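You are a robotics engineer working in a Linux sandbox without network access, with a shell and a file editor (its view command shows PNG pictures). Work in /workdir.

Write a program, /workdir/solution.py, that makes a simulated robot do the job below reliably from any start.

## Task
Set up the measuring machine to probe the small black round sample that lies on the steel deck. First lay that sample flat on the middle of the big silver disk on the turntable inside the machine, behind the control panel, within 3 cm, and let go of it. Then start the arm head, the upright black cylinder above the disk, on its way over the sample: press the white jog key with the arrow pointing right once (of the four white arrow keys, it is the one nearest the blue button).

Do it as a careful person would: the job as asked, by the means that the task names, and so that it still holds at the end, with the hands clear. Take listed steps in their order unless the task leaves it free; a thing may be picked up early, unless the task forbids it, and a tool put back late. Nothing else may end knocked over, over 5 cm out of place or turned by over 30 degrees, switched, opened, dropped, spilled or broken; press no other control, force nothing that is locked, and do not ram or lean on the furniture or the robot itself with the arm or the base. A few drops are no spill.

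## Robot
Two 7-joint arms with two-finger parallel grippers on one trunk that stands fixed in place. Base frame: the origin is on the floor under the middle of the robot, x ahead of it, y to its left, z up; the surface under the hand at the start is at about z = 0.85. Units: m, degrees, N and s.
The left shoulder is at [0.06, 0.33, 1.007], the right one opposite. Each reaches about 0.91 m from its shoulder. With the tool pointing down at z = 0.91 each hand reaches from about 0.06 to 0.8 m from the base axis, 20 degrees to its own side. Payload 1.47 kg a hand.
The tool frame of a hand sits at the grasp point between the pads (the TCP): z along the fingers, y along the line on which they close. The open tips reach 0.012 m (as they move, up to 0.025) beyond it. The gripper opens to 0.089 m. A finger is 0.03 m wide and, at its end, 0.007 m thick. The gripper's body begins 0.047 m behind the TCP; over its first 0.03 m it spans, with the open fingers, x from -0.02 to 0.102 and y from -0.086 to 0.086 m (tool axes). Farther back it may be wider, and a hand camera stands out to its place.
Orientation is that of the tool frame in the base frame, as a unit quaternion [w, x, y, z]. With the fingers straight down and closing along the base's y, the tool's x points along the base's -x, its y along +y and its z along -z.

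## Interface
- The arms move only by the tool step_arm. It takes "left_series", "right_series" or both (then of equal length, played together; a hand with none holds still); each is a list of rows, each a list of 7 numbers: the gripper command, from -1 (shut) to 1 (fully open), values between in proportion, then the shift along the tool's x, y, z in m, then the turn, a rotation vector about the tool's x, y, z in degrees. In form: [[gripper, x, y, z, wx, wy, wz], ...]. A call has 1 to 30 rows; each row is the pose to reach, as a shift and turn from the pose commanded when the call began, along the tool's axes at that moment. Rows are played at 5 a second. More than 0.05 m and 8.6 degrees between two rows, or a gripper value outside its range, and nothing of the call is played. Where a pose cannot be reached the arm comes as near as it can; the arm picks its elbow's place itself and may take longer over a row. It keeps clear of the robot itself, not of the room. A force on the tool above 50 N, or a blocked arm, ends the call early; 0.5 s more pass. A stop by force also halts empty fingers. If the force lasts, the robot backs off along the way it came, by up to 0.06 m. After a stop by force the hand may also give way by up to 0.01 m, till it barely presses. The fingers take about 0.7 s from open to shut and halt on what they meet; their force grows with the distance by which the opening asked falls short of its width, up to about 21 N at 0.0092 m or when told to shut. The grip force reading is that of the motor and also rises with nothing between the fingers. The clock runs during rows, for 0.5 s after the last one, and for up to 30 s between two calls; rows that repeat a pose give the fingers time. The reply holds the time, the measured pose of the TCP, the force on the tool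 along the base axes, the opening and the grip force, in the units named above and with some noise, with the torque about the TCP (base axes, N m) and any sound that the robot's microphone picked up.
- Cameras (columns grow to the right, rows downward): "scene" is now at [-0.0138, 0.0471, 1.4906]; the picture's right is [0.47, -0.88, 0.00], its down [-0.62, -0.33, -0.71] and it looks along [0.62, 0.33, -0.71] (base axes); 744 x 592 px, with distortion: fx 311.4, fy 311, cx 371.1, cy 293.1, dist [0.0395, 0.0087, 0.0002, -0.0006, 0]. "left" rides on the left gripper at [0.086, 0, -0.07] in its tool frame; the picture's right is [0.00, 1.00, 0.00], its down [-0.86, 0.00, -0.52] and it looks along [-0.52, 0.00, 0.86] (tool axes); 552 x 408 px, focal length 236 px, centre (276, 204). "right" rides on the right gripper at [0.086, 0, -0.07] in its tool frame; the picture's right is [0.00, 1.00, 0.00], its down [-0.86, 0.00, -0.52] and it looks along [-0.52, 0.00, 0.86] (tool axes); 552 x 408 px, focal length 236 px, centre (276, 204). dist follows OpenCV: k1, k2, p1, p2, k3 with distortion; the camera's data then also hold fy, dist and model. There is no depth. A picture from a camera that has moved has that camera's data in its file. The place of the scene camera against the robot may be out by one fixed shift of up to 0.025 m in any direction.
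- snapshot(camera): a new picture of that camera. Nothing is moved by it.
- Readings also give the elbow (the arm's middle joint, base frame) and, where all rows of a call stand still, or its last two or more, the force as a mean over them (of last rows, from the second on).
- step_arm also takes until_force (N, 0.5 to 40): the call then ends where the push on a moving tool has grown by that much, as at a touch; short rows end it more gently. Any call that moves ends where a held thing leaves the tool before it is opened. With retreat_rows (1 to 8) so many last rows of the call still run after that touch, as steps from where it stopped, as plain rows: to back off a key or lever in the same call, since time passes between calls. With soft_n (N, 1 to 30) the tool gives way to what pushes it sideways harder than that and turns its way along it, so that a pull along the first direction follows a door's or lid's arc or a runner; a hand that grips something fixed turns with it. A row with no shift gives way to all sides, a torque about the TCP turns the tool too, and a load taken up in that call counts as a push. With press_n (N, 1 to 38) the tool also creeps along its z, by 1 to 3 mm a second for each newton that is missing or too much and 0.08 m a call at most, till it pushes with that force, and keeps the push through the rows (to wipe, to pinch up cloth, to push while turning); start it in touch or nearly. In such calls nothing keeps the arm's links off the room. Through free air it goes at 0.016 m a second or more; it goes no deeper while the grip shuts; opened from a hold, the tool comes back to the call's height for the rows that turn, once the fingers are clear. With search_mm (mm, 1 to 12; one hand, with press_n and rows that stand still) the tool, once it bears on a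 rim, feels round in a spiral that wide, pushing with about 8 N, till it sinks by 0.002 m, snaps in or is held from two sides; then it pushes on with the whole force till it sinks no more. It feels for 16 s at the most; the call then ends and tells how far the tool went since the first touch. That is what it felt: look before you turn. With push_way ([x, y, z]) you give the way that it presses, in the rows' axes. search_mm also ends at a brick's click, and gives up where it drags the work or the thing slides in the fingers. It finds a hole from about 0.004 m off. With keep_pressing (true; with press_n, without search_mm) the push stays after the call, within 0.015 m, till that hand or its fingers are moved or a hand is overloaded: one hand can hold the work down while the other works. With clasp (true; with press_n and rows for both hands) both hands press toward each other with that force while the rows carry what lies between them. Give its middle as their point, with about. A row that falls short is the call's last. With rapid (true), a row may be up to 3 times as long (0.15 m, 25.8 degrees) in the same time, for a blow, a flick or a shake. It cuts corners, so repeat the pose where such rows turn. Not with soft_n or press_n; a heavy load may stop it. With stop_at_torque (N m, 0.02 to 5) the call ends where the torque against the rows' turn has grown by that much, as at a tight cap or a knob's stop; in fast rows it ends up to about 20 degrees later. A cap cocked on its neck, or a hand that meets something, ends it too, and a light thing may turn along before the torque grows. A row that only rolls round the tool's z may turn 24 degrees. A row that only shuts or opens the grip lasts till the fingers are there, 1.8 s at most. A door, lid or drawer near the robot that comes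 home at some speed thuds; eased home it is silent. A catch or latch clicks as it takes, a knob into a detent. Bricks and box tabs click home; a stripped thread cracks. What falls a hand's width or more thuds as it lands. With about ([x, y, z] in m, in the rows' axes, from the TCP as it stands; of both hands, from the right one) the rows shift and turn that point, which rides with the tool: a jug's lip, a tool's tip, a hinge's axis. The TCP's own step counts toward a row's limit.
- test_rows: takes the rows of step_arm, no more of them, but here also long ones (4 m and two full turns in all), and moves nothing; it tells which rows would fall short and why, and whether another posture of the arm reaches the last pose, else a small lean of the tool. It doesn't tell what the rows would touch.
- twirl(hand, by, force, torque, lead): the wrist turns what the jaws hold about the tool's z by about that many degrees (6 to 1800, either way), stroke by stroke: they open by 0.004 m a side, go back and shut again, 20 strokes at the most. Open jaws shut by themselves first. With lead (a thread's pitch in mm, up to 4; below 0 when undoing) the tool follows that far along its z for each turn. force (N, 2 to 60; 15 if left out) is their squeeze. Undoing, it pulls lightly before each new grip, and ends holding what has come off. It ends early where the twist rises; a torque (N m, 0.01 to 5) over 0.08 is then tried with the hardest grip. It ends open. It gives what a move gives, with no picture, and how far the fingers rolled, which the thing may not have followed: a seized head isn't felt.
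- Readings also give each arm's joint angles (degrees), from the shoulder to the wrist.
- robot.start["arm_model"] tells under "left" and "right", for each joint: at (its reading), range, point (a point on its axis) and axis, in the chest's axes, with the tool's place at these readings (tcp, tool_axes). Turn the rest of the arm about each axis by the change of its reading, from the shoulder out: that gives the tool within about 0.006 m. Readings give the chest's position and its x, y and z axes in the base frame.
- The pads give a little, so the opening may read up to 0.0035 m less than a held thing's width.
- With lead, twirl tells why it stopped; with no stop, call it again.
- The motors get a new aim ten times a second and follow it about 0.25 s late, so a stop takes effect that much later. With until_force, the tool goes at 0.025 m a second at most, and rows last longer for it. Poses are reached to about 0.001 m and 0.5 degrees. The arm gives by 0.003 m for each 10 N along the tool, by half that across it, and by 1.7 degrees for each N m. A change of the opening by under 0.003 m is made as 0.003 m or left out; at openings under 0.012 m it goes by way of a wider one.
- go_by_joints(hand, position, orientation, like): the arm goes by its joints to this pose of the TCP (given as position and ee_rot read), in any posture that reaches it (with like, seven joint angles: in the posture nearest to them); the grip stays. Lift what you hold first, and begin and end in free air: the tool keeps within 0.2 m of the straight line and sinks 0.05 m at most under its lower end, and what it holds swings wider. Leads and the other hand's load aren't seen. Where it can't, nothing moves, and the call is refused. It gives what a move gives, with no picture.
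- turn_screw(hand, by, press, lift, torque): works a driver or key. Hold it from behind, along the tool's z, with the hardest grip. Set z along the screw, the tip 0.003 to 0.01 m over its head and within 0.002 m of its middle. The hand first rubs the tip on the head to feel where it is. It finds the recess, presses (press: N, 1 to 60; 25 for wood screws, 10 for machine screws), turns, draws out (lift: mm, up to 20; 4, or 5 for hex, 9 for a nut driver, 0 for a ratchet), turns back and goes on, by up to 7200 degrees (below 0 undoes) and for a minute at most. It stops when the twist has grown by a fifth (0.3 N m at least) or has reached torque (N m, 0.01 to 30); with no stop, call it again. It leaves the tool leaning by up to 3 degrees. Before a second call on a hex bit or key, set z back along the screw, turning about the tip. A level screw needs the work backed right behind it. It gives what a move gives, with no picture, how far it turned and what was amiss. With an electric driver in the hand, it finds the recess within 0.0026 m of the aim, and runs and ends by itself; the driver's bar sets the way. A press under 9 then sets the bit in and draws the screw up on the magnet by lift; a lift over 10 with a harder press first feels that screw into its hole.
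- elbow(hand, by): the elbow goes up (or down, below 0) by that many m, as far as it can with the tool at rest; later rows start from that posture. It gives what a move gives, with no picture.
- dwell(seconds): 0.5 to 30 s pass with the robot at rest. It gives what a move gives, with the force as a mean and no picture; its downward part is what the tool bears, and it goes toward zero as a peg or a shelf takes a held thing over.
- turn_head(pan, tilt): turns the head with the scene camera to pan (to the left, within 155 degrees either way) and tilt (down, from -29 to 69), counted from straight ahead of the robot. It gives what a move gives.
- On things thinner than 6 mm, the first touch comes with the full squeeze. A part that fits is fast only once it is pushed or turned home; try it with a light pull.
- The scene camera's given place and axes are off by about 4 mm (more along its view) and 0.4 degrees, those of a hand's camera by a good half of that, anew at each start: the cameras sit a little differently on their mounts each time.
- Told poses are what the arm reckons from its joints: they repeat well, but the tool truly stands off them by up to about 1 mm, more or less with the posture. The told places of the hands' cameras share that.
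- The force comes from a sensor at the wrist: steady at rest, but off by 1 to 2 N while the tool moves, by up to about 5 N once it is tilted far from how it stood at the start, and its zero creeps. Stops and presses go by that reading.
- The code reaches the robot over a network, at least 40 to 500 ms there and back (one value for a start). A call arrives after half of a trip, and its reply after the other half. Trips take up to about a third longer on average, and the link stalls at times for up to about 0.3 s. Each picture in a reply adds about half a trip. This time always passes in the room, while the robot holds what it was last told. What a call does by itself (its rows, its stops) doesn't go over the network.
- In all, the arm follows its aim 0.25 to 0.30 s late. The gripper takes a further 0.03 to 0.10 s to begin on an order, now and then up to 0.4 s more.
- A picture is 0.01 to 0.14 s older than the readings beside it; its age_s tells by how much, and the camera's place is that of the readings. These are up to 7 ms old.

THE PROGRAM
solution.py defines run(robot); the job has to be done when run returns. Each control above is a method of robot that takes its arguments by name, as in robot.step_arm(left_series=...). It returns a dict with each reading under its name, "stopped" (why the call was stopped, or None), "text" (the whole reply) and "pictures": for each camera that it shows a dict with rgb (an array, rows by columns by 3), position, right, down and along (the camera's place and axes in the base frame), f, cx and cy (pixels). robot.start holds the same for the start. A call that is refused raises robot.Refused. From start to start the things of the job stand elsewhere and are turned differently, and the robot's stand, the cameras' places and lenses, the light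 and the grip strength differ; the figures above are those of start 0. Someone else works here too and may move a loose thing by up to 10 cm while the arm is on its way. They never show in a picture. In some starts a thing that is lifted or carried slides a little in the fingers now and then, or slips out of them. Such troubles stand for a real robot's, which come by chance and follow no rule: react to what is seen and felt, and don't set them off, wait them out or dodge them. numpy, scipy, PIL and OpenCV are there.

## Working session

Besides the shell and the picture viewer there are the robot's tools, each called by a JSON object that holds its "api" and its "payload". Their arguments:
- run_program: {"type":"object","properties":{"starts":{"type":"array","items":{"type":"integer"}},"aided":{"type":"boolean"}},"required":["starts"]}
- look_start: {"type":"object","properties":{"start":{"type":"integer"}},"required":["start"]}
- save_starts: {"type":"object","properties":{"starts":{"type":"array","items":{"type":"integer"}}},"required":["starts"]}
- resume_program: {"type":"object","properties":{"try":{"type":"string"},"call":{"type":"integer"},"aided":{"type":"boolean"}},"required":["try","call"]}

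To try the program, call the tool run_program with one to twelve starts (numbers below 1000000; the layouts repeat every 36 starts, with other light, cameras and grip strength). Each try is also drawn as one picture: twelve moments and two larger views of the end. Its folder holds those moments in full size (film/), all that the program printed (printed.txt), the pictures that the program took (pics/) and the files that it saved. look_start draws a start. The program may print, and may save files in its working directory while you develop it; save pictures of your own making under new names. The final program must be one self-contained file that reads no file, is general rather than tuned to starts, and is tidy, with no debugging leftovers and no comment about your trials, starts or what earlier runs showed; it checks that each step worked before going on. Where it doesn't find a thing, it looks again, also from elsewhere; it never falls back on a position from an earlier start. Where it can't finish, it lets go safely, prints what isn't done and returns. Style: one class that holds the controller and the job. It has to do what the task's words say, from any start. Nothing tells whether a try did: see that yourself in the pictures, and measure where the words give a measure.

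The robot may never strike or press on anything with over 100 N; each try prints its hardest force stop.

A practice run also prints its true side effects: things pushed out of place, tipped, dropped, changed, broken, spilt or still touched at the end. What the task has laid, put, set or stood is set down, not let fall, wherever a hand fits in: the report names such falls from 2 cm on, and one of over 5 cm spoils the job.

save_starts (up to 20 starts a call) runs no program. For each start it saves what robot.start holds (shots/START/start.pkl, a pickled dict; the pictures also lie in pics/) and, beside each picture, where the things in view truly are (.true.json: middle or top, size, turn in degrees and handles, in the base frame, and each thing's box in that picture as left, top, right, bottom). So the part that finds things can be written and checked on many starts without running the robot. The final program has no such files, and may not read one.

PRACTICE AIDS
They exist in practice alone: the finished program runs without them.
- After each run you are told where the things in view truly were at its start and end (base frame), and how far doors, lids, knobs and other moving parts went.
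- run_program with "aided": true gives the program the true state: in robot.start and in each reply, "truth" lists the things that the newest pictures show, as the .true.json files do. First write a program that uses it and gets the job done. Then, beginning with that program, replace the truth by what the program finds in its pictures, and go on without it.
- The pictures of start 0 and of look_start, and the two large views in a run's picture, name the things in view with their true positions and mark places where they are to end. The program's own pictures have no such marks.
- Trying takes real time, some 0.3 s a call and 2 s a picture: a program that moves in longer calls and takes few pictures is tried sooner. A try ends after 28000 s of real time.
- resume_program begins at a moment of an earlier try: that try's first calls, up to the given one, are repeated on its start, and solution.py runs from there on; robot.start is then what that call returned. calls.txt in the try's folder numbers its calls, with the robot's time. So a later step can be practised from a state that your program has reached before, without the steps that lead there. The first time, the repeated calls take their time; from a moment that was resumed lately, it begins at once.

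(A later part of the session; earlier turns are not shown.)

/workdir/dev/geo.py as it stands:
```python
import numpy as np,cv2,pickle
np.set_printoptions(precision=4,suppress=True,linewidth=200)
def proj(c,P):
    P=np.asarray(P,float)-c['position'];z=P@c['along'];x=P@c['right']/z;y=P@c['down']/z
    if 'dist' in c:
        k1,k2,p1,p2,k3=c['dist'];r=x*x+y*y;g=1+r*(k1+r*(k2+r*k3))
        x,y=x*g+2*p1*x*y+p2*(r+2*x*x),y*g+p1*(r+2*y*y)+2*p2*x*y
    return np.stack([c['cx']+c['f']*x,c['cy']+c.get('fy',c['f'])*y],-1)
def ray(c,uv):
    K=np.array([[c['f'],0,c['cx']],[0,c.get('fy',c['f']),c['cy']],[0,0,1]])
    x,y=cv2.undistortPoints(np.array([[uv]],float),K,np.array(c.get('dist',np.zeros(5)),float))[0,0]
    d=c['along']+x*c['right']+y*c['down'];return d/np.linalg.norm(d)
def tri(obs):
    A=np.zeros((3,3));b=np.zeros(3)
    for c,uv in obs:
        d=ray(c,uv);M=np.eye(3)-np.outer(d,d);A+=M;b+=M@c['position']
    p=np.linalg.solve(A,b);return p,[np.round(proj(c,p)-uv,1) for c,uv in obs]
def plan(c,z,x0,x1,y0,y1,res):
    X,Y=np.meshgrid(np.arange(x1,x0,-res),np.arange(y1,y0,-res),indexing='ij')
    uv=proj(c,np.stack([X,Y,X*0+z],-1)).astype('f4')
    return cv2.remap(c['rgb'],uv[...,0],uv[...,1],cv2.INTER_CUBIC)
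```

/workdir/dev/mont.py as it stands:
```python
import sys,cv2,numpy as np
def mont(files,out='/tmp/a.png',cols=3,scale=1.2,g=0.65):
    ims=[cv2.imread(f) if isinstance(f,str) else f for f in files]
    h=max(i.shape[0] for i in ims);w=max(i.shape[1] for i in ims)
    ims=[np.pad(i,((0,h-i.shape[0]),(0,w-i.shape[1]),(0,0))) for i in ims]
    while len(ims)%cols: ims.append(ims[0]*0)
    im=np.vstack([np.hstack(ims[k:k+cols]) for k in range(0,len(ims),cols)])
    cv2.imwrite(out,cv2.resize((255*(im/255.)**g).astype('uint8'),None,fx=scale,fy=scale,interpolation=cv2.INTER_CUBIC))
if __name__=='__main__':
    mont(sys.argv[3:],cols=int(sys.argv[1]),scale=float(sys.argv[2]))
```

View /tmp/a.png

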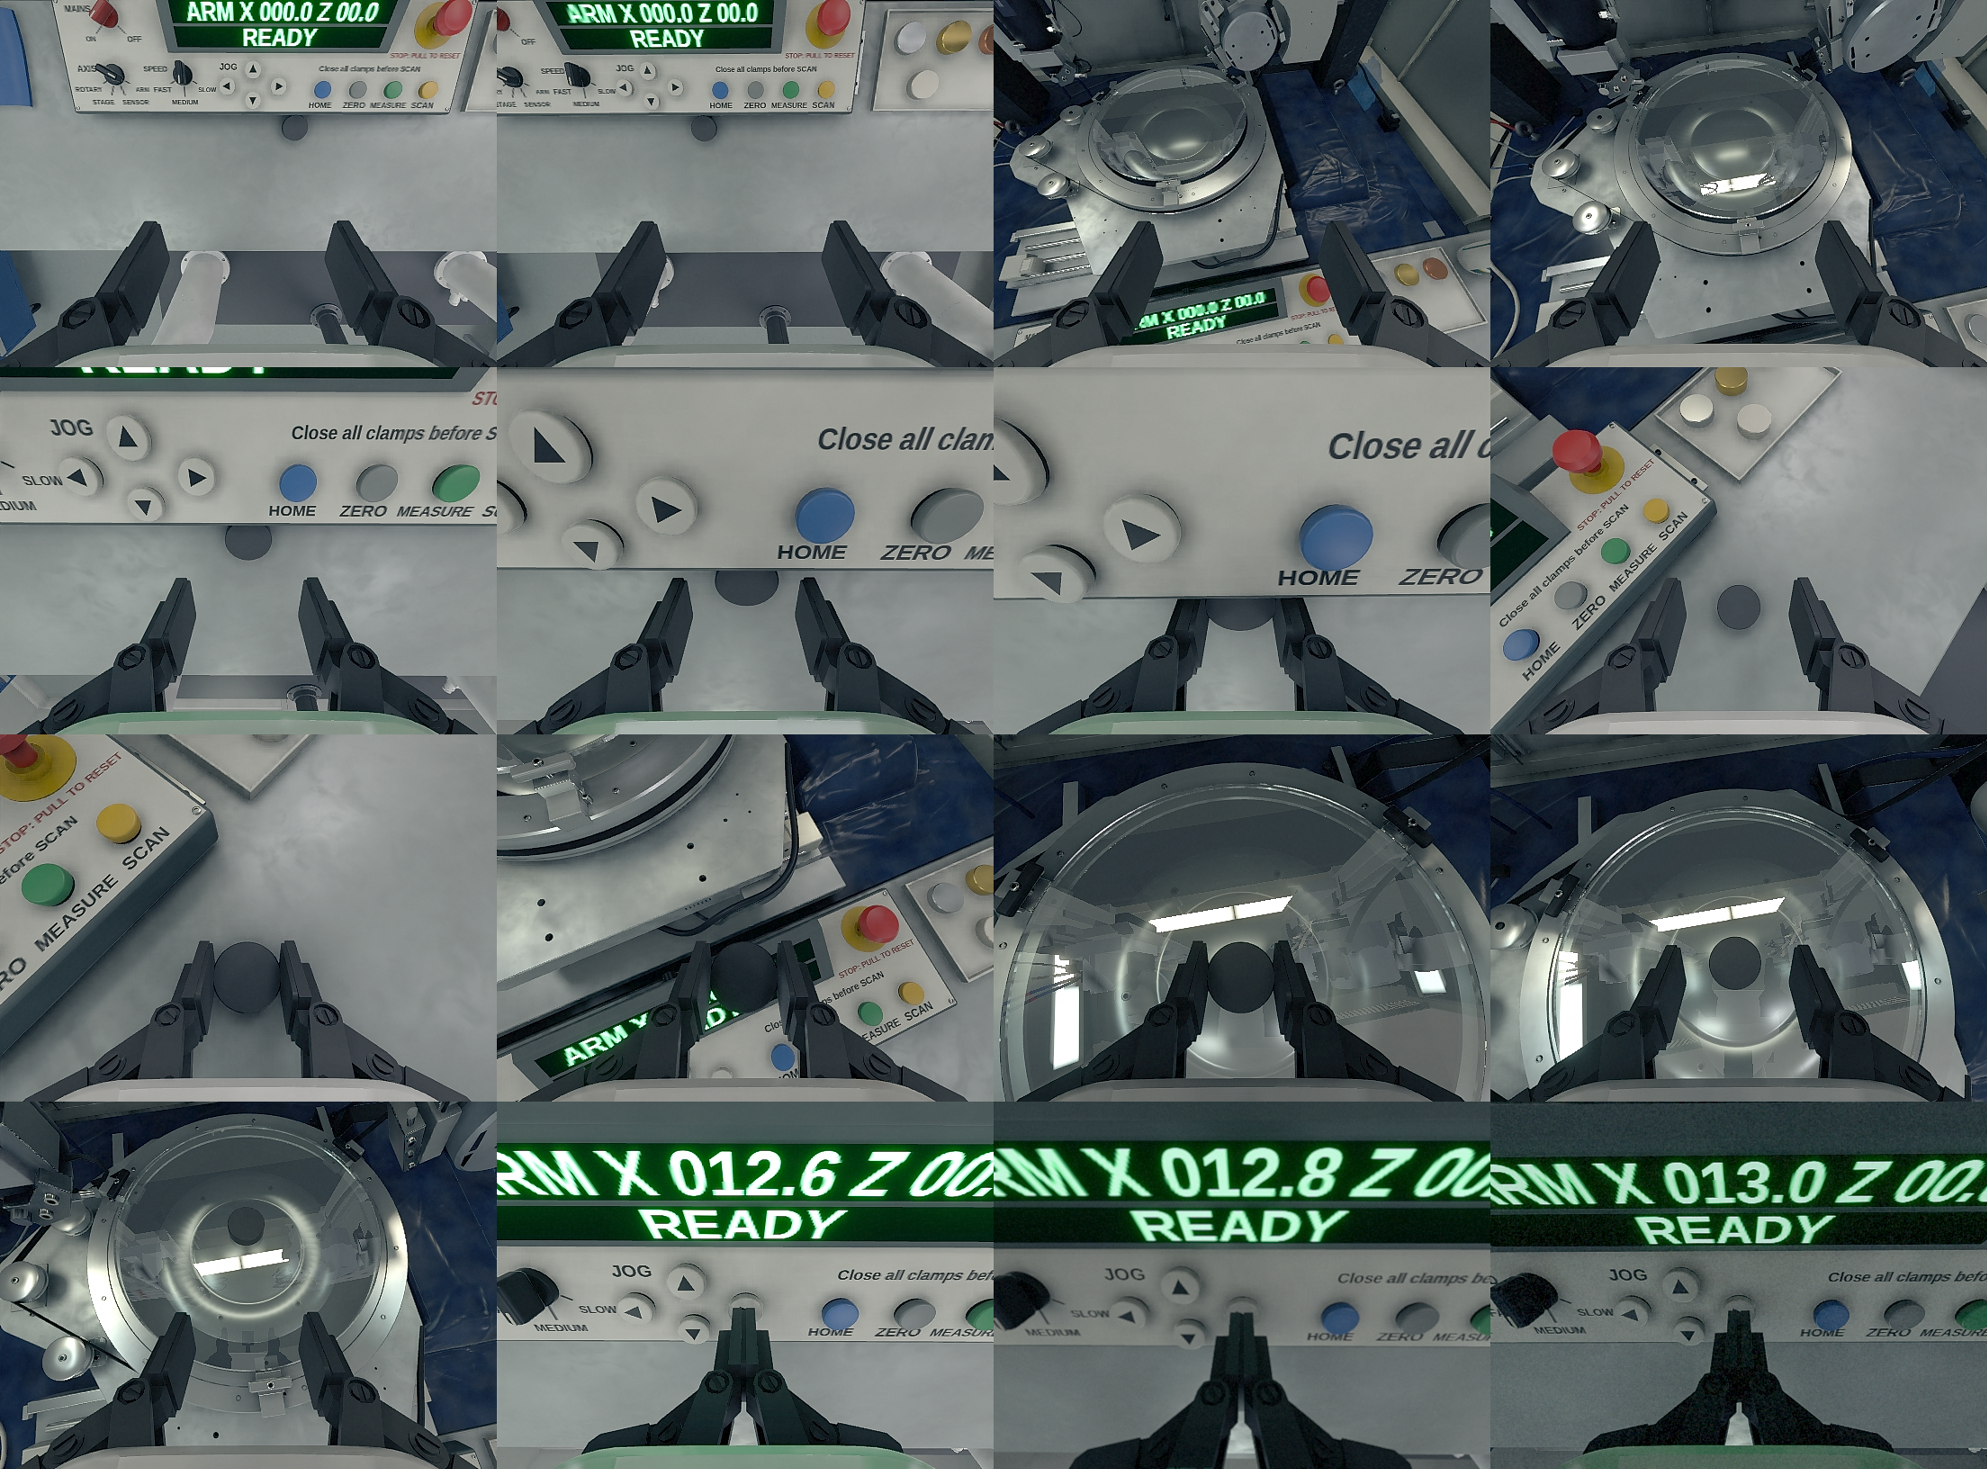

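```bash
cd /workdir/dev; cat > g2.py <<'E'
from geo import *
from mont import mont
out=[]
for s,D in [(0,(0.9,0.182)),(7,(0.9,0.182)),(10,(0.9,0.232))]:
    S=pickle.load(open(f'../runs/005_start{s}/shots.pkl','rb'))
    a=np.linspace(0,2*np.pi,180,endpoint=False);n=np.c_[np.cos(a),np.sin(a),0*a]
    rs=np.arange(0.04,0.23,0.001);zs=np.arange(1.04,0.90,-0.001)
    tot=[]
    for k in ['d0','d1','p2']:
        c=S[k];g=cv2.GaussianBlur(np.log(c['rgb'].astype('f4').mean(2)+12),(0,0),0.8)
        M=np.zeros((len(zs),len(rs)))
        for i,z in enumerate(zs):
            v=[]
            for dr in (-0.002,0.002):
                uv=proj(c,np.array([*D,z])+(rs+dr)[:,None,None]*n).astype('f4')
                v.append(cv2.remap(g,uv[...,0],uv[...,1],cv2.INTER_LINEAR,borderMode=cv2.BORDER_REPLICATE))
            M[i]=np.clip((v[0]-v[1])/0.12,-1,1).mean(1)
        tot.append(M)
        out.append(np.clip(128+M*160,0,255).astype('uint8')[...,None].repeat(3,2))
    T=(tot[0]+tot[1])/2
    from scipy.ndimage import maximum_filter
    for sg in (1,-1):
        pk=np.argwhere((sg*T==maximum_filter(sg*T,7))&(sg*T>0.28))
        print(s,sg,[(round(float(zs[i]),3),round(float(rs[j]),3),round(float(T[i,j]),2)) for i,j in pk])
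mont(out,scale=2.6,g=1)
E
python3 g2.py
```

```text
0 1 [(1.021, 0.131, 0.29), (1.015, 0.128, 0.35), (1.014, 0.144, 0.3), (1.006, 0.155, 0.34), (0.995, 0.152, 0.63), (0.979, 0.194, 0.73), (0.967, 0.194, 0.41), (0.953, 0.079, 0.29), (0.945, 0.126, 0.47)]
0 -1 [(1.02, 0.099, -0.3), (0.985, 0.156, -0.41), (0.983, 0.146, -0.28), (0.975, 0.155, -0.68), (0.961, 0.169, -0.35), (0.952, 0.071, -0.48), (0.944, 0.19, -0.43), (0.942, 0.081, -0.39), (0.937, 0.198, -0.43), (0.926, 0.091, -0.32), (0.917, 0.198, -0.35)]
7 1 [(1.001, 0.148, 0.53), (0.99, 0.147, 0.32), (0.989, 0.163, 0.3), (0.983, 0.19, 0.64), (0.979, 0.163, 0.3), (0.974, 0.19, 0.54), (0.963, 0.076, 0.3), (0.958, 0.079, 0.37), (0.951, 0.124, 0.58), (0.945, 0.072, 0.31), (0.936, 0.101, 0.41), (0.934, 0.04, 0.32), (0.922, 0.118, 0.31), (0.902, 0.04, 0.41)]
7 -1 [(0.999, 0.145, -0.34), (0.991, 0.154, -0.48), (0.989, 0.142, -0.41), (0.982, 0.168, -0.51), (0.981, 0.153, -0.84), (0.97, 0.165, -0.36), (0.962, 0.194, -0.29), (0.959, 0.069, -0.51), (0.954, 0.191, -0.3), (0.949, 0.079, -0.51), (0.944, 0.196, -0.37), (0.934, 0.091, -0.5), (0.934, 0.192, -0.34), (0.925, 0.192, -0.34)]
10 1 [(1.012, 0.127, 0.31), (1.004, 0.151, 0.32), (0.994, 0.149, 0.68), (0.983, 0.149, 0.32), (0.981, 0.164, 0.35), (0.977, 0.19, 0.69), (0.967, 0.191, 0.5), (0.944, 0.125, 0.55), (0.936, 0.07, 0.29), (0.929, 0.101, 0.34)]
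10 -1 [(1.022, 0.095, -0.28), (1.019, 0.099, -0.29), (0.992, 0.145, -0.29), (0.991, 0.132, -0.29), (0.983, 0.142, -0.34), (0.983, 0.153, -0.45), (0.976, 0.168, -0.4), (0.973, 0.154, -0.76), (0.966, 0.056, -0.3), (0.961, 0.166, -0.3), (0.956, 0.174, -0.28), (0.952, 0.069, -0.4), (0.941, 0.079, -0.51), (0.94, 0.195, -0.36), (0.935, 0.199, -0.36), (0.927, 0.09, -0.39), (0.926, 0.194, -0.33), (0.92, 0.194, -0.33)]
```

View /tmp/a.png

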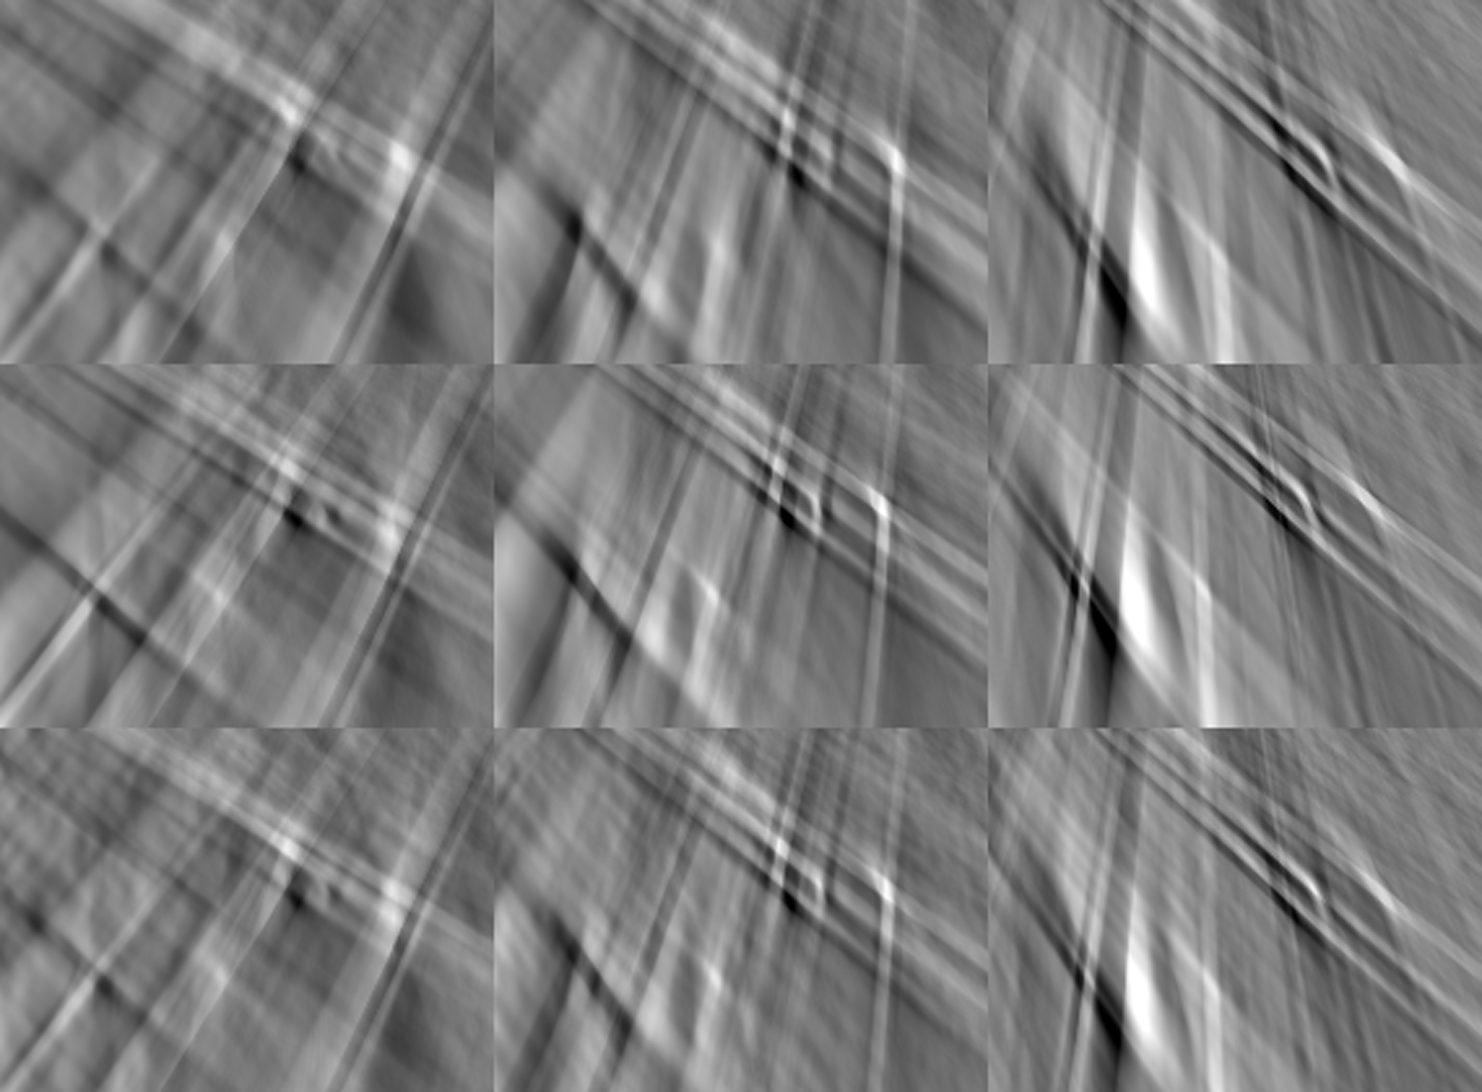

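```bash
cd /workdir; cat > solution.py <<'E'
"""Lay the black sample on the middle of the turntable's disk, then press the jog-right key once.

The left hand does the work and measures everything with its own camera. The disk lies so deep in
the machine that the hand reaches it only when it leans forward, so the sample has to be gripped
with that same lean to come down flat. Where there is no room to lean, the upright hand first sets
the sample down on an open spot of the deck.
"""
import itertools

import cv2
import numpy as np
from scipy.spatial.transform import Rotation

UP = np.array([0.0, 0.0, 1.0])

# The gripper. TIP_REACH: how far the tips stand beyond the TCP, against the opening.
FULL_OPENING = 0.089
GRASP_OPENING = 0.062
FINGER_WIDTH = 0.03
TIP_REACH = ([0.0, 0.04, 0.055, 0.07, 0.089], [0.0245, 0.0242, 0.0218, 0.0186, 0.012])

# Round things are known by their rims: (radius, top, foot, sign). Heights count from the thing's
# top face; the sign is +1 where the outside is brighter than the inside.
SAMPLE_RADIUS = 0.02
SAMPLE_HEIGHT = 0.014
DISK_RADIUS = 0.15
SAMPLE_RIMS = [(SAMPLE_RADIUS, 0.0, -SAMPLE_HEIGHT, 1)]
TURNTABLE_RIMS = [(DISK_RADIUS, 0.0, -0.003, -1), (0.154, -0.021, -0.021, 1), (0.191, -0.019, -0.019, -1)]

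# The control panel. BUTTONS: hue range in degrees and distance to the right of the blue button.
BUTTONS = {"blue": (195, 240, 0.0), "green": (120, 175, 0.10), "yellow": (30, 60, 0.15)}
KEY_HEIGHT = 0.038
PANEL_FRONT = 0.031
NOMINAL_DECK = 0.85

# The leaning hand needs this distance from its shoulder and from the panel's front.
LEAN_RADIUS = 0.42
LEAN_CLEARANCE = 0.055


class ProbeSetup:
    """The controller and the job. A step that cannot be done raises RuntimeError."""

    def __init__(self, robot):
        self.robot = robot
        self.state = dict(robot.start)
        self.opening = {"left": FULL_OPENING, "right": FULL_OPENING}
        chest = np.array(self.state["chest position"])
        self.shoulder = chest + self.state["arm_model"]["left"]["point"][0]
        self.deck = NOMINAL_DECK
        self.blue = self.ahead = self.rightward = None
        self.disk = self.lean = None
        self.todo = ["lay the sample on the middle of the disk", "press the jog-right key"]

    # ------------------------------------------------------------------ moving

    @staticmethod
    def attitude(lean, yaw):
        """Tool axes with the fingers leaning forward from straight down and the camera on the far side."""
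        return Rotation.from_euler("xyz", [180, -lean, yaw], degrees=True).as_matrix()

    def bearing(self, point):
        """The direction from the left shoulder to a point, in degrees."""
        return np.degrees(np.arctan2(point[1] - self.shoulder[1], point[0] - self.shoulder[0]))

    def pose(self, hand="left"):
        w, x, y, z = self.state[hand + "_ee_rot"]
        return np.array(self.state[hand + "_position"]), Rotation.from_quat([x, y, z, w]).as_matrix()

    def rows(self, waypoints, speed, hand="left"):
        """Rows that lead on straight lines through the (position, axes) waypoints."""
        origin, frame = self.pose(hand)
        command = 2 * self.opening[hand] / FULL_OPENING - 1
        rows, here, axes = [], origin, frame
        for there, new_axes in waypoints:
            turn = Rotation.from_matrix(axes.T @ new_axes).as_rotvec()
            count = int(max(np.linalg.norm(there - here) * 5 / speed, np.degrees(np.linalg.norm(turn)) / 7)) + 1
            for part in np.arange(1, count + 1) / count:
                shift = frame.T @ (here + part * (there - here) - origin)
                total = Rotation.from_matrix(frame.T @ axes) * Rotation.from_rotvec(part * turn)
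                rows.append([command, *shift.tolist(), *total.as_rotvec(degrees=True).tolist()])
            here, axes = there, new_axes
        return rows

    def play(self, rows, hand="left", **options):
        reply = self.robot.step_arm(**{hand + "_series": rows}, **options)
        self.state.update(reply)
        return reply

    def move(self, position, axes=None, speed=0.18, hand="left", **options):
        """Move on a straight line. False if the move was stopped or fell short."""
        position = np.asarray(position, float)
        axes = self.pose(hand)[1] if axes is None else axes
        for _ in range(4):
            rows = self.rows([(position, axes)], speed, hand)
            if self.play(rows[:30], hand, **options)["stopped"]:
                return False
            here, frame = self.pose(hand)
            if np.linalg.norm(here - position) < 0.004 and Rotation.from_matrix(frame.T @ axes).magnitude() < 0.03:
                return True
        return False

    def go(self, position, axes=None, speed=0.18, hand="left"):
        """A move through free air that has to arrive."""
        if not self.move(position, axes, speed, hand):
            raise RuntimeError(f"the {hand} hand did not get to {np.round(position, 3)}")

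    def rise(self, height):
        """Lift the hand straight up to at least this height."""
        here = self.pose()[0]
        if here[2] < height - 0.002:
            self.move([here[0], here[1], height], speed=0.12)

    def feel_down(self, depth, force=3.0):
        """Lower the hand slowly. True if something stopped it within that depth."""
        floor = self.pose()[0] - depth * UP
        return not self.move(floor, speed=0.012, until_force=force)

    def grip(self, opening):
        if opening != self.opening["left"]:
            self.opening["left"] = opening
            self.play([[2 * opening / FULL_OPENING - 1, 0, 0, 0, 0, 0, 0]] * 2)

    def holding(self):
        return self.opening["left"] == 0 and abs(self.state["left_finger_gap"] - 2 * SAMPLE_RADIUS) < 0.005

    @staticmethod
    def tip(axes, opening=2 * SAMPLE_RADIUS):
        """From the TCP to the lowest place between the finger tips: their corner, if the hand leans."""
        corner = -FINGER_WIDTH / 2 if axes[2, 0] > 0.2 else 0.0
        return axes @ [corner, 0.0, np.interp(opening, *TIP_REACH)]

    def make_ready(self):
        """Put the right hand aside and bring the left one over the deck, its camera on the far side."""
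        self.go(self.shoulder * [1, -1, 1] + [0.24, 0.03, 0.26], self.attitude(0, 160), hand="right")
        x, y, z, w = Rotation.from_matrix(self.attitude(15, 0)).as_quat()
        self.state.update(self.robot.go_by_joints(
            hand="left", position=(self.shoulder + [0.30, -0.11, 0.11]).tolist(),
            orientation=[w, x, y, z], like=[20, -30, 0, 125, 0, 60, 20]))

    # ------------------------------------------------------------------ pictures

    def look(self):
        view = dict(self.robot.snapshot(camera="left")["pictures"]["left"])
        return self.prepare(view)

    @staticmethod
    def prepare(view):
        """Add the picture's log brightness, in which edges weigh the same under any light."""
        grey = cv2.GaussianBlur(view["rgb"].astype(np.float32).mean(axis=2), (0, 0), 0.8)
        view["shade"] = np.log(grey + 0.1 * float(np.median(grey)) + 1)
        return view

    def look_from(self, position, lean, yaw=0.0):
        self.go(position, self.attitude(lean, yaw))
        return self.look()

    @staticmethod
    def read(view, points, layer="shade"):
        """A layer of the picture where these points (rows by columns by 3) appear."""
        offset = points - view["position"]
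        depth = np.maximum(offset @ view["along"], 1e-3)
        u = view["cx"] + view["f"] * (offset @ view["right"]) / depth
        v = view["cy"] + view["f"] * (offset @ view["down"]) / depth
        height, width = view[layer].shape[:2]
        u, v = np.clip(u, -1, width).astype(np.float32), np.clip(v, -1, height).astype(np.float32)
        outside = np.nan if view[layer].dtype == np.float32 else 0
        return cv2.remap(view[layer], u, v, cv2.INTER_LINEAR, borderValue=outside)

    @staticmethod
    def grid(centre, half, cell):
        """Points of a level square round the centre, rows along x and columns along y."""
        steps = np.arange(-round(half / cell), round(half / cell) + 1) * cell
        x, y = np.meshgrid(steps, steps, indexing="ij")
        return np.stack([x, y, 0 * x], axis=-1) + centre

    @staticmethod
    def blobs(mask, points, least, most):
        """The middles of the mask's compact patches whose area in square metres is within these limits."""
        cell = points[1, 0, 0] - points[0, 0, 0]
        _, _, stats, middles = cv2.connectedComponentsWithStats(mask.astype(np.uint8))
        return [points[0, 0] + [row * cell, column * cell, 0.0]
                for (_, _, width, height, area), (column, row) in zip(stats[1:], middles[1:])
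                if least < area * cell ** 2 < most and area > 0.25 * max(width, height) ** 2]

    @staticmethod
    def triangulate(views, points):
        """Where the lines from each camera through its point meet."""
        matrix, vector = np.zeros((3, 3)), np.zeros(3)
        for view, point in zip(views, points):
            ray = (point - view["position"]) / np.linalg.norm(point - view["position"])
            across = np.eye(3) - np.outer(ray, ray)
            matrix += across
            vector += across @ point
        return np.linalg.solve(matrix, vector)

    def rim_votes(self, view, rims, centre, half, cell):
        """For each point of a level grid, how much of the rims would show if the thing stood there."""
        votes = 0.0
        for radius, top, foot, sign in rims:
            pad = int(radius / cell) + 3
            plan = self.read(view, self.grid(centre + (top + foot) / 2 * UP, (round(half / cell) + pad) * cell, cell))
            slopes = np.nan_to_num(np.gradient(cv2.GaussianBlur(plan, (0, 0), 0.8)))
            slopes /= np.hypot(*slopes) + 0.02
            x, y = np.mgrid[-pad:pad + 1, -pad:pad + 1]
            ring = np.maximum(0, 1.2 - np.abs(np.hypot(x, y) - radius / cell))
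            for slope, outward in zip(slopes, (x, y)):
                kernel = sign * ring * outward / (ring.sum() * radius / cell)
                votes = votes + cv2.filter2D(slope, -1, kernel)[pad:-pad, pad:-pad]
        return votes / len(rims)

    def rim_scores(self, views, rims, centres):
        """How well the rims' outlines match the pictures, up to 1, for each of the centres."""
        angles = np.linspace(0, 2 * np.pi, 60, endpoint=False)
        outward = np.stack([np.cos(angles), np.sin(angles), 0 * angles], axis=-1)
        scores = []
        for view, (radius, top, foot, sign) in itertools.product(views, rims):
            edge = centres[:, None] + radius * outward
            wall_shows = np.sum((view["position"] - edge) * outward, axis=-1) > 0
            edge[..., 2] += np.where(wall_shows, foot, top)
            step = 1.3 * np.linalg.norm(view["position"] - centres[0]) / view["f"] * outward
            contrast = self.read(view, edge + step) - self.read(view, edge - step)
            scores.append(np.nan_to_num(np.tanh(sign * contrast / 0.15)).mean(axis=1))
        return np.mean(scores, axis=0)

    def fit_rims(self, views, rims, centre, keep_height):
        """Climb from a rough centre to the best one nearby. Gives that and its score."""
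        heights = [0] if keep_height else [-1, 0, 1]
        moves = np.array(list(itertools.product(range(-2, 3), range(-2, 3), heights)), float)
        for size in (0.002, 0.002, 0.001, 0.001, 0.001, 0.0005, 0.0005):
            centres = centre + size * moves * [1, 1, 2]
            scores = self.rim_scores(views, rims, centres)
            centre = centres[scores.argmax()]
        return centre, scores.max()

    def find_round(self, views, rims, around, half, heights, cell):
        """Candidates (middle of the top face, score) for a round thing in a square, the best first."""
        peaks = []
        for height in heights:
            centre = np.array([around[0], around[1], height])
            votes = np.mean([self.rim_votes(view, rims, centre, half, cell) for view in views], axis=0)
            summit = (votes >= cv2.dilate(votes, np.ones((9, 9)))) & (votes > 0.1)
            peaks += zip(votes[summit], self.grid(centre, half, cell)[summit])
        peaks.sort(key=lambda peak: -peak[0])
        fits = [self.fit_rims(views, rims, centre, len(heights) == 1) for _, centre in peaks[:12]]
        return sorted(fits, key=lambda fit: -fit[1])

    # ------------------------------------------------------------------ the panel

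    def see_buttons(self, view):
        """The blue, green and yellow buttons in their row, as seen on the keys' level; or None."""
        points = self.grid(np.array([*view["position"][:2], self.deck + KEY_HEIGHT]), 0.4, 0.0015)
        pixels = view["rgb"].reshape(-1, 3)[::7].astype(np.float32)
        white = np.median(pixels[pixels.sum(axis=1) >= np.median(pixels.sum(axis=1))], axis=0)
        plan = cv2.GaussianBlur(self.read(view, points, "rgb").astype(np.float32), (0, 0), 1.0) / white
        hue, saturation, value = cv2.split(cv2.cvtColor(plan, cv2.COLOR_RGB2HSV))
        coloured = (saturation > 0.28) & (value > 0.35)
        spots = [self.blobs(coloured & (hue > low) & (hue < high), points, 1.5e-4, 9e-4)
                 for low, high, _ in BUTTONS.values()]
        places = np.array([place for _, _, place in BUTTONS.values()])
        for row in map(np.array, itertools.product(*spots)):
            span = row[-1] - row[0]
            straight = row[0] + np.outer(places / places[-1], span)
            if abs(np.linalg.norm(span) / places[-1] - 1) < 0.25 and np.abs(row - straight).max() < 0.005:
                return row
        return None

    def find_panel(self):
        """Measure the panel's place and turn from two sides. Gives the views, which also show the deck."""
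        views, rows = [], []
        for forward, leftward in ((0.30, -0.11), (0.30, -0.25), (0.38, -0.18), (0.36, 0.05), (0.34, -0.42)):
            view = self.look_from(self.shoulder + [forward, leftward, 0.11], 15)
            row = self.see_buttons(view)
            if row is not None:
                views.append(view)
                rows.append(row)
            if len(views) >= 2:
                blue, _, yellow = (self.triangulate(views[-2:], points) for points in zip(*rows[-2:]))
                span = (yellow - blue) * [1, 1, 0]
                if abs(np.linalg.norm(span) - BUTTONS["yellow"][2]) < 0.008:
                    self.blue, self.rightward = blue, span / np.linalg.norm(span)
                    self.ahead = np.cross(UP, self.rightward)
                    self.deck = blue[2] - KEY_HEIGHT
                    return views[-2:]
        raise RuntimeError("the control panel was not found")

    def by_panel(self, ahead, rightward, up):
        """A point given from the blue button, along the panel's own axes."""
        return self.blue + ahead * self.ahead + rightward * self.rightward + up * UP

    def see_jog_key(self, view):
        """Of the four white keys with a black arrow, the one nearest the blue button; or None."""
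        points = self.grid(self.blue, 0.2, 0.0005)
        plan = np.nan_to_num(self.read(view, points))
        paper = cv2.morphologyEx(plan, cv2.MORPH_CLOSE, np.ones((31, 31)))
        ink = cv2.morphologyEx((paper - plan > 0.45).astype(np.uint8), cv2.MORPH_OPEN, np.ones((5, 5)))
        angles = np.linspace(0, 2 * np.pi, 24, endpoint=False)
        collar = 0.0085 * np.stack([np.cos(angles), np.sin(angles), 0 * angles], axis=-1)
        arrows = [spot for spot in self.blobs(ink, points, 2e-5, 1.2e-4)
                  if self.read(view, spot + collar[None]).min() > self.read(view, spot[None, None])[0, 0] + 0.45]
        for group in map(np.array, itertools.combinations(arrows, 4)):
            middle = group.mean(axis=0)
            group = group[np.argsort(np.linalg.norm(group - self.blue, axis=1))]
            opposite = np.linalg.norm(group[0] + group[3] - 2 * middle) < 0.008
            key = group[0] - middle
            if opposite and 0.02 < key @ self.rightward < 0.05 and abs(key @ self.ahead) < 0.008:
                return group[0]
        return None

    # ------------------------------------------------------------------ the disk and the sample

    def see_disk(self, views):
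        """The middle of the disk's top, sought behind the panel; or None."""
        heights = self.deck + np.arange(0.06, 0.24, 0.006)
        fits = self.find_round(views, TURNTABLE_RIMS, self.by_panel(0.4, 0, 0), 0.25, heights, 0.003)
        return fits[0][0] if fits and fits[0][1] > 0.35 else None

    def find_disk(self):
        """Measure the disk from over the panel's back, and choose the least lean that reaches it."""
        views = []
        for ahead, rightward, up in ((0.10, 0.02, 0.31), (0.20, -0.09, 0.28), (0.12, -0.17, 0.30), (0.18, 0.04, 0.34)):
            position = self.by_panel(ahead, rightward, up)
            views.append(self.look_from(position, 57, self.bearing(position) / 2))
            self.disk = self.see_disk(views[-2:]) if len(views) >= 2 else None
            if self.disk is not None:
                break
        else:
            raise RuntimeError("the disk was not found")
        for self.lean in (45, 50, 55):
            axes = self.attitude(self.lean, self.bearing(self.disk))
            rows = self.rows([(self.disk - self.tip(axes) + 0.04 * UP, axes)], speed=0.2)
            if "fall short" not in self.robot.test_rows(left_series=rows)["text"]:
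                return
        raise RuntimeError("the disk is out of reach")

    def see_sample(self, views, around, half, heights):
        """The middle of the sample's top: a plain dark round of the right size; or None."""
        for centre, score in self.find_round(views, SAMPLE_RIMS, around, half, heights, 0.002):
            faces = [self.read(view, self.grid(centre, 0.009, 0.001)) for view in views]
            plain = all(np.std(face) < 0.08 for face in faces)
            dark = all(np.mean(face) < np.percentile(view["shade"], 75) - 0.25 for face, view in zip(faces, views))
            if score > 0.45 and plain and dark:
                return centre
        return None

    def see_sample_on_deck(self, views):
        around = np.mean([view["position"] for view in views], axis=0)
        return self.see_sample(views, around, 0.3, self.deck + SAMPLE_HEIGHT + np.array([-0.006, 0.0, 0.006]))

    def search_sample(self):
        """Look over the deck for the sample, from one pair of places after another."""
        self.rise(self.deck + 0.2)
        self.grip(FULL_OPENING)
        for rightward in (0.0, 0.22, -0.22):
            views = [self.look_from(self.by_panel(-0.12, rightward + side, 0.22), 15) for side in (-0.06, 0.06)]
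            sample = self.see_sample_on_deck(views)
            if sample is not None:
                return sample
        raise RuntimeError("the sample was not found")

    # ------------------------------------------------------------------ handling the sample

    def room_to_lean(self, sample):
        return (np.linalg.norm((sample - self.shoulder)[:2]) > LEAN_RADIUS
                and abs((self.blue - sample) @ self.ahead - PANEL_FRONT) > LEAN_CLEARANCE)

    def open_spot(self):
        """The nearest place along the panel's front where the hand has ample room to lean."""
        spot = self.by_panel(-PANEL_FRONT - LEAN_CLEARANCE - 0.025, -0.1, -KEY_HEIGHT)
        while np.linalg.norm((spot - self.shoulder)[:2]) < LEAN_RADIUS + 0.04:
            spot = spot + 0.005 * self.rightward
        return spot

    def grasp_attitude(self, sample):
        if self.room_to_lean(sample):
            return self.attitude(self.lean, self.bearing(sample))
        return self.attitude(0, np.degrees(np.arctan2(self.ahead[1], self.ahead[0])))

    def hover_over(self, sample):
        """Follow the sample till it lies right under the open fingers. Gives its place, or None."""
        self.grip(GRASP_OPENING)
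        for _ in range(5):
            axes = self.grasp_attitude(sample)
            hover = sample - self.tip(axes) + 0.04 * UP
            if np.linalg.norm((self.pose()[0] - hover)[:2]) > 0.03:
                self.rise(hover[2] + 0.04)
                self.go(hover + 0.04 * UP, axes)
            self.go(hover, axes)
            seen = self.see_sample([self.look()], sample, 0.12, [sample[2]])
            if seen is None or np.linalg.norm(seen - sample) < 0.008:
                return seen
            sample = seen
        return None

    def pick(self, sample):
        """Grip the sample as low as the surface under it allows. True if it is between the pads."""
        axes = self.pose()[1]
        grasp = sample - SAMPLE_HEIGHT * UP - self.tip(axes)
        if not self.move(grasp + 0.022 * UP, axes, speed=0.08) or not self.feel_down(0.036):
            return False
        touch = self.pose()[0]
        surface = touch[2] + self.tip(axes, GRASP_OPENING)[2]
        if surface > sample[2] - SAMPLE_HEIGHT / 2:
            return False
        self.move([grasp[0], grasp[1], surface - self.tip(axes)[2] + 0.001], axes, speed=0.03)
        self.grip(0.0)
        return self.holding()

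    def carry(self, waypoints):
        """Take the sample's foot through these (place, axes) waypoints. True if it is still held."""
        for place, axes in waypoints:
            arrived = self.move(place - self.tip(axes), axes, speed=0.15)
            if not self.holding():
                return False
            if not arrived:
                return False
        return True

    def set_down(self):
        """Lower the sample till it rests, let go and look at it from above. Gives its place, or None."""
        if not self.feel_down(0.05):
            raise RuntimeError("nothing was felt under the sample")
        here, axes = self.pose()
        sample = here + self.tip(axes) + (SAMPLE_HEIGHT - 0.001) * UP
        self.grip(GRASP_OPENING)
        self.go(here + 0.035 * UP, speed=0.08)
        return self.see_sample([self.look()], sample, 0.12, [sample[2]])

    def route(self):
        """Waypoints for the held sample: to the disk if the hand leans, else to an open spot of the deck."""
        here, axes = self.pose()
        foot = here + self.tip(axes)
        if axes[2, 0] < 0.2:
            return [(foot + 0.018 * UP, axes), (self.open_spot() + 0.018 * UP, axes)]
        over_disk = self.disk + 0.018 * UP
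        toward = (self.disk - self.shoulder) * [1, 1, 0] / np.linalg.norm((self.disk - self.shoulder)[:2])
        gate = self.disk - 0.22 * toward + 0.035 * UP
        places = [foot + 0.08 * UP, gate, gate + 0.10 * toward, over_disk]
        return [(place, self.attitude(self.lean, self.bearing(place))) for place in places]

    def lay_sample(self, sample):
        for _ in range(8):
            if sample is None:
                sample = self.search_sample()
            sample = self.hover_over(sample)
            print("hover", sample, self.state["time_s"])
            if sample is None or not self.pick(sample) or not self.carry(self.route()):
                print("lost", self.pose()[0], self.state["left_finger_gap"], self.state["stopped"])
                self.grip(GRASP_OPENING)
                sample = None
                continue
            sample = self.set_down()
            print("down", sample)
            if sample is not None and np.linalg.norm((sample - self.disk)[:2]) < 0.015:
                return
        raise RuntimeError("the sample did not get onto the disk")

    # ------------------------------------------------------------------ the key

    def leave_machine(self):
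        here = self.pose()[0]
        back = here - 0.25 * self.ahead
        self.go([back[0], back[1], self.disk[2] + 0.09], self.attitude(self.lean, self.bearing(back)))

    def press_key(self):
        yaw = np.degrees(np.arctan2(self.ahead[1], self.ahead[0]))
        for ahead, rightward, up in ((-0.03, -0.08, 0.10), (-0.04, -0.04, 0.13), (-0.02, -0.12, 0.08)):
            key = self.see_jog_key(self.look_from(self.by_panel(ahead, rightward, up), 15, yaw))
            if key is not None:
                break
        else:
            raise RuntimeError("the jog-right key was not found")
        print("key", key)
        axes = self.attitude(0, yaw)
        self.grip(0.0)
        above = key - self.tip(axes, 0.0) + 0.012 * UP
        self.go(above + 0.03 * UP, axes)
        self.go(above, axes, speed=0.06)
        rows = self.rows([(above - 0.02 * UP, axes)], speed=0.008)
        rows += [[*rows[-1][:3], rows[-1][3] - back, *rows[-1][4:]] for back in (0.008, 0.016)]
        reply = self.play(rows, until_force=5.0, retreat_rows=2)
        print(reply.get("heard"), reply["stopped"], reply["left_position"])
        self.look()

    # ------------------------------------------------------------------ the job

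    def run(self):
        self.make_ready()
        sample = self.see_sample_on_deck(self.find_panel())
        self.find_disk()
        print(self.blue, self.rightward, sample, self.disk, self.lean)
        self.lay_sample(sample)
        self.leave_machine()
        self.press_key()
        self.rise(self.deck + 0.2)
        self.go(self.shoulder + [0.30, -0.11, 0.11], self.attitude(15, 0))


def run(robot):
    ProbeSetup(robot).run()
E
cat > dev/t1.py <<'E'
import sys,pickle,json,time,numpy as np
sys.path.insert(0,'/workdir')
import solution as S
np.set_printoptions(precision=4,suppress=True,linewidth=200)
class R: start=pickle.load(open('/workdir/shots/0/start.pkl','rb'))
def setup(J,dy):
    J.blue=np.array([0.468,0.115+dy,0.888]);J.rightward=np.array([0,-1.,0]);J.ahead=np.array([1.,0,0])
if __name__=='__main__':
  for s,dy in [(0,0),(7,0),(10,.05)]:
    J=S.ProbeSetup(R);V={k:J.prepare(v) for k,v in pickle.load(open(f'/workdir/runs/005_start{s}/shots.pkl','rb')).items()}
    rows=[J.see_buttons(V[k]) for k in ('o0','o1')]
    print([J.triangulate([V['o0'],V['o1']],p) for p in zip(*rows)]);setup(J,dy)
    t=time.time();print('disk',J.find_round([V['d0'],V['d1']],S.TURNTABLE_RIMS,J.by_panel(.4,0,0),.25,.85+np.arange(0.06,0.24,0.006),0.003)[:1],time.time()-t)
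    t=time.time();print('sample',J.see_sample_on_deck([V['o0'],V['o1']]),V['o0']['truth']['graphite sample']['centre'],time.time()-t)
    for k in ['uh0','ul0','u3','th0','tl0','tg','p0','p1','p2']:
        c=np.array(V[k]['truth']['graphite sample']['centre'])+[0,0,.007]
        f=J.find_round([V[k]],S.SAMPLE_RIMS,c,.12,[c[2]],.002);r=J.see_sample([V[k]],c,.12,[c[2]])
        print(' ',k,None if r is None else r-c,[(round(float(b),2),round(float(np.linalg.norm(a-c)),3)) for a,b in f[:3]])
    print('key',[J.see_jog_key(V[k]) for k in ['o0','o1','o2','k0','k1']])
E
python3 dev/t1.py
```

```text
[array([0.4666, 0.1152, 0.8871]), array([0.4662, 0.0154, 0.8872]), array([ 0.4662, -0.0351,  0.8876])]
disk [(array([0.897, 0.183, 0.999]), np.float32(0.6426092))] 1.9734551906585693
sample [0.4103 0.0661 0.868 ] [0.409, 0.065, 0.857] 0.1493232250213623
  uh0 [-0.003  0.001  0.   ] [(0.98, 0.003), (0.5, 0.082), (0.45, 0.076)]
  ul0 [-0.0035  0.0015  0.    ] [(0.67, 0.004), (0.5, 0.094), (0.49, 0.143)]
  u3 [-0.0025  0.0005  0.    ] [(1.0, 0.003), (0.45, 0.111), (0.43, 0.129)]
  th0 [-0.001  0.003  0.   ] [(0.99, 0.003), (0.52, 0.081), (0.52, 0.094)]
  tl0 [-0.001   0.0035  0.    ] [(0.99, 0.004), (0.51, 0.083), (0.48, 0.085)]
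  tg [-0.0015  0.003   0.    ] [(0.79, 0.003), (0.47, 0.083), (0.42, 0.078)]
  p0 [-0.003  0.001  0.   ] [(0.8, 0.003), (0.47, 0.023), (0.46, 0.025)]
  p1 [-0.003   0.0015  0.    ] [(1.0, 0.003), (0.52, 0.098), (0.5, 0.099)]
  p2 [-0.002   0.0015  0.    ] [(1.0, 0.003), (0.59, 0.129), (0.53, 0.132)]
key [array([0.4713, 0.1789, 0.888 ]), array([0.4715, 0.1797, 0.888 ]), array([0.4709, 0.1796, 0.888 ]), array([0.4702, 0.1789, 0.888 ]), array([0.4692, 0.1795, 0.888 ])]
[array([0.4695, 0.1154, 0.8834]), array([0.4696, 0.0149, 0.882 ]), array([ 0.4698, -0.0358,  0.8826])]
disk [(array([0.9025, 0.181 , 1.    ]), np.float32(0.65790635))] 1.94842529296875
sample [0.4185 0.1464 0.863 ] [0.415, 0.146, 0.857] 0.14859747886657715
  uh0 [0.0005 0.     0.    ] [(0.7, 0.001), (0.45, 0.061), (0.4, 0.099)]
  ul0 None [(0.46, 0.127), (0.37, 0.116), (0.35, 0.094)]
  u3 [ 0.0005 -0.0005  0.    ] [(1.0, 0.001), (0.36, 0.142), (0.35, 0.126)]
  th0 [ 0.002 -0.001  0.   ] [(1.0, 0.002), (0.5, 0.07), (0.49, 0.075)]
  tl0 [ 0.0015 -0.001   0.    ] [(0.99, 0.002), (0.55, 0.078), (0.54, 0.079)]
  tg [ 0.0015 -0.0005  0.    ] [(0.82, 0.002), (0.42, 0.115), (0.41, 0.088)]
  p0 [ 0.0005 -0.0005  0.    ] [(0.76, 0.001), (0.48, 0.053), (0.43, 0.028)]
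  p1 [ 0.002  -0.0005  0.    ] [(1.0, 0.002), (0.47, 0.109), (0.45, 0.088)]
  p2 [ 0.003  -0.0005  0.    ] [(0.98, 0.003), (0.52, 0.123), (0.5, 0.115)]
key [array([0.4737, 0.1792, 0.888 ]), array([0.4732, 0.1787, 0.888 ]), array([0.4729, 0.179 , 0.888 ]), array([0.473 , 0.1785, 0.888 ]), array([0.4724, 0.1784, 0.888 ])]
[array([0.4653, 0.1649, 0.8826]), array([0.465 , 0.065 , 0.8821]), array([0.4649, 0.0147, 0.8815])]
disk [(array([0.9015, 0.2315, 0.994 ]), np.float32(0.68133205))] 1.9702165126800537
sample [0.3467 0.2122 0.86  ] [0.349, 0.212, 0.857] 0.15216541290283203
  uh0 [-0.0025 -0.0005  0.    ] [(0.99, 0.003), (0.44, 0.123), (0.41, 0.117)]
  ul0 [-0.002  -0.0005  0.    ] [(0.88, 0.002), (0.46, 0.08), (0.45, 0.12)]
  u3 [-0.0025  0.      0.    ] [(0.99, 0.003), (0.44, 0.153), (0.4, 0.127)]
  th0 [0.0005 0.     0.    ] [(0.98, 0.001), (0.52, 0.072), (0.52, 0.148)]
  tl0 [0. 0. 0.] [(0.92, 0.0), (0.59, 0.073), (0.59, 0.073)]
  tg None [(0.64, 0.001), (0.46, 0.075), (0.45, 0.053)]
  p0 None [(0.61, 0.001), (0.46, 0.021), (0.44, 0.054)]
  p1 [-0.016  0.101  0.   ] [(1.0, 0.001), (0.53, 0.088), (0.49, 0.094)]
  p2 [0.026  0.1085 0.    ] [(1.0, 0.003), (0.54, 0.124), (0.53, 0.112)]
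key [array([0.4689, 0.2281, 0.888 ]), array([0.4695, 0.2271, 0.888 ]), array([0.4695, 0.227 , 0.888 ]), array([0.4697, 0.2281, 0.888 ]), array([0.4696, 0.2283, 0.888 ])]
```

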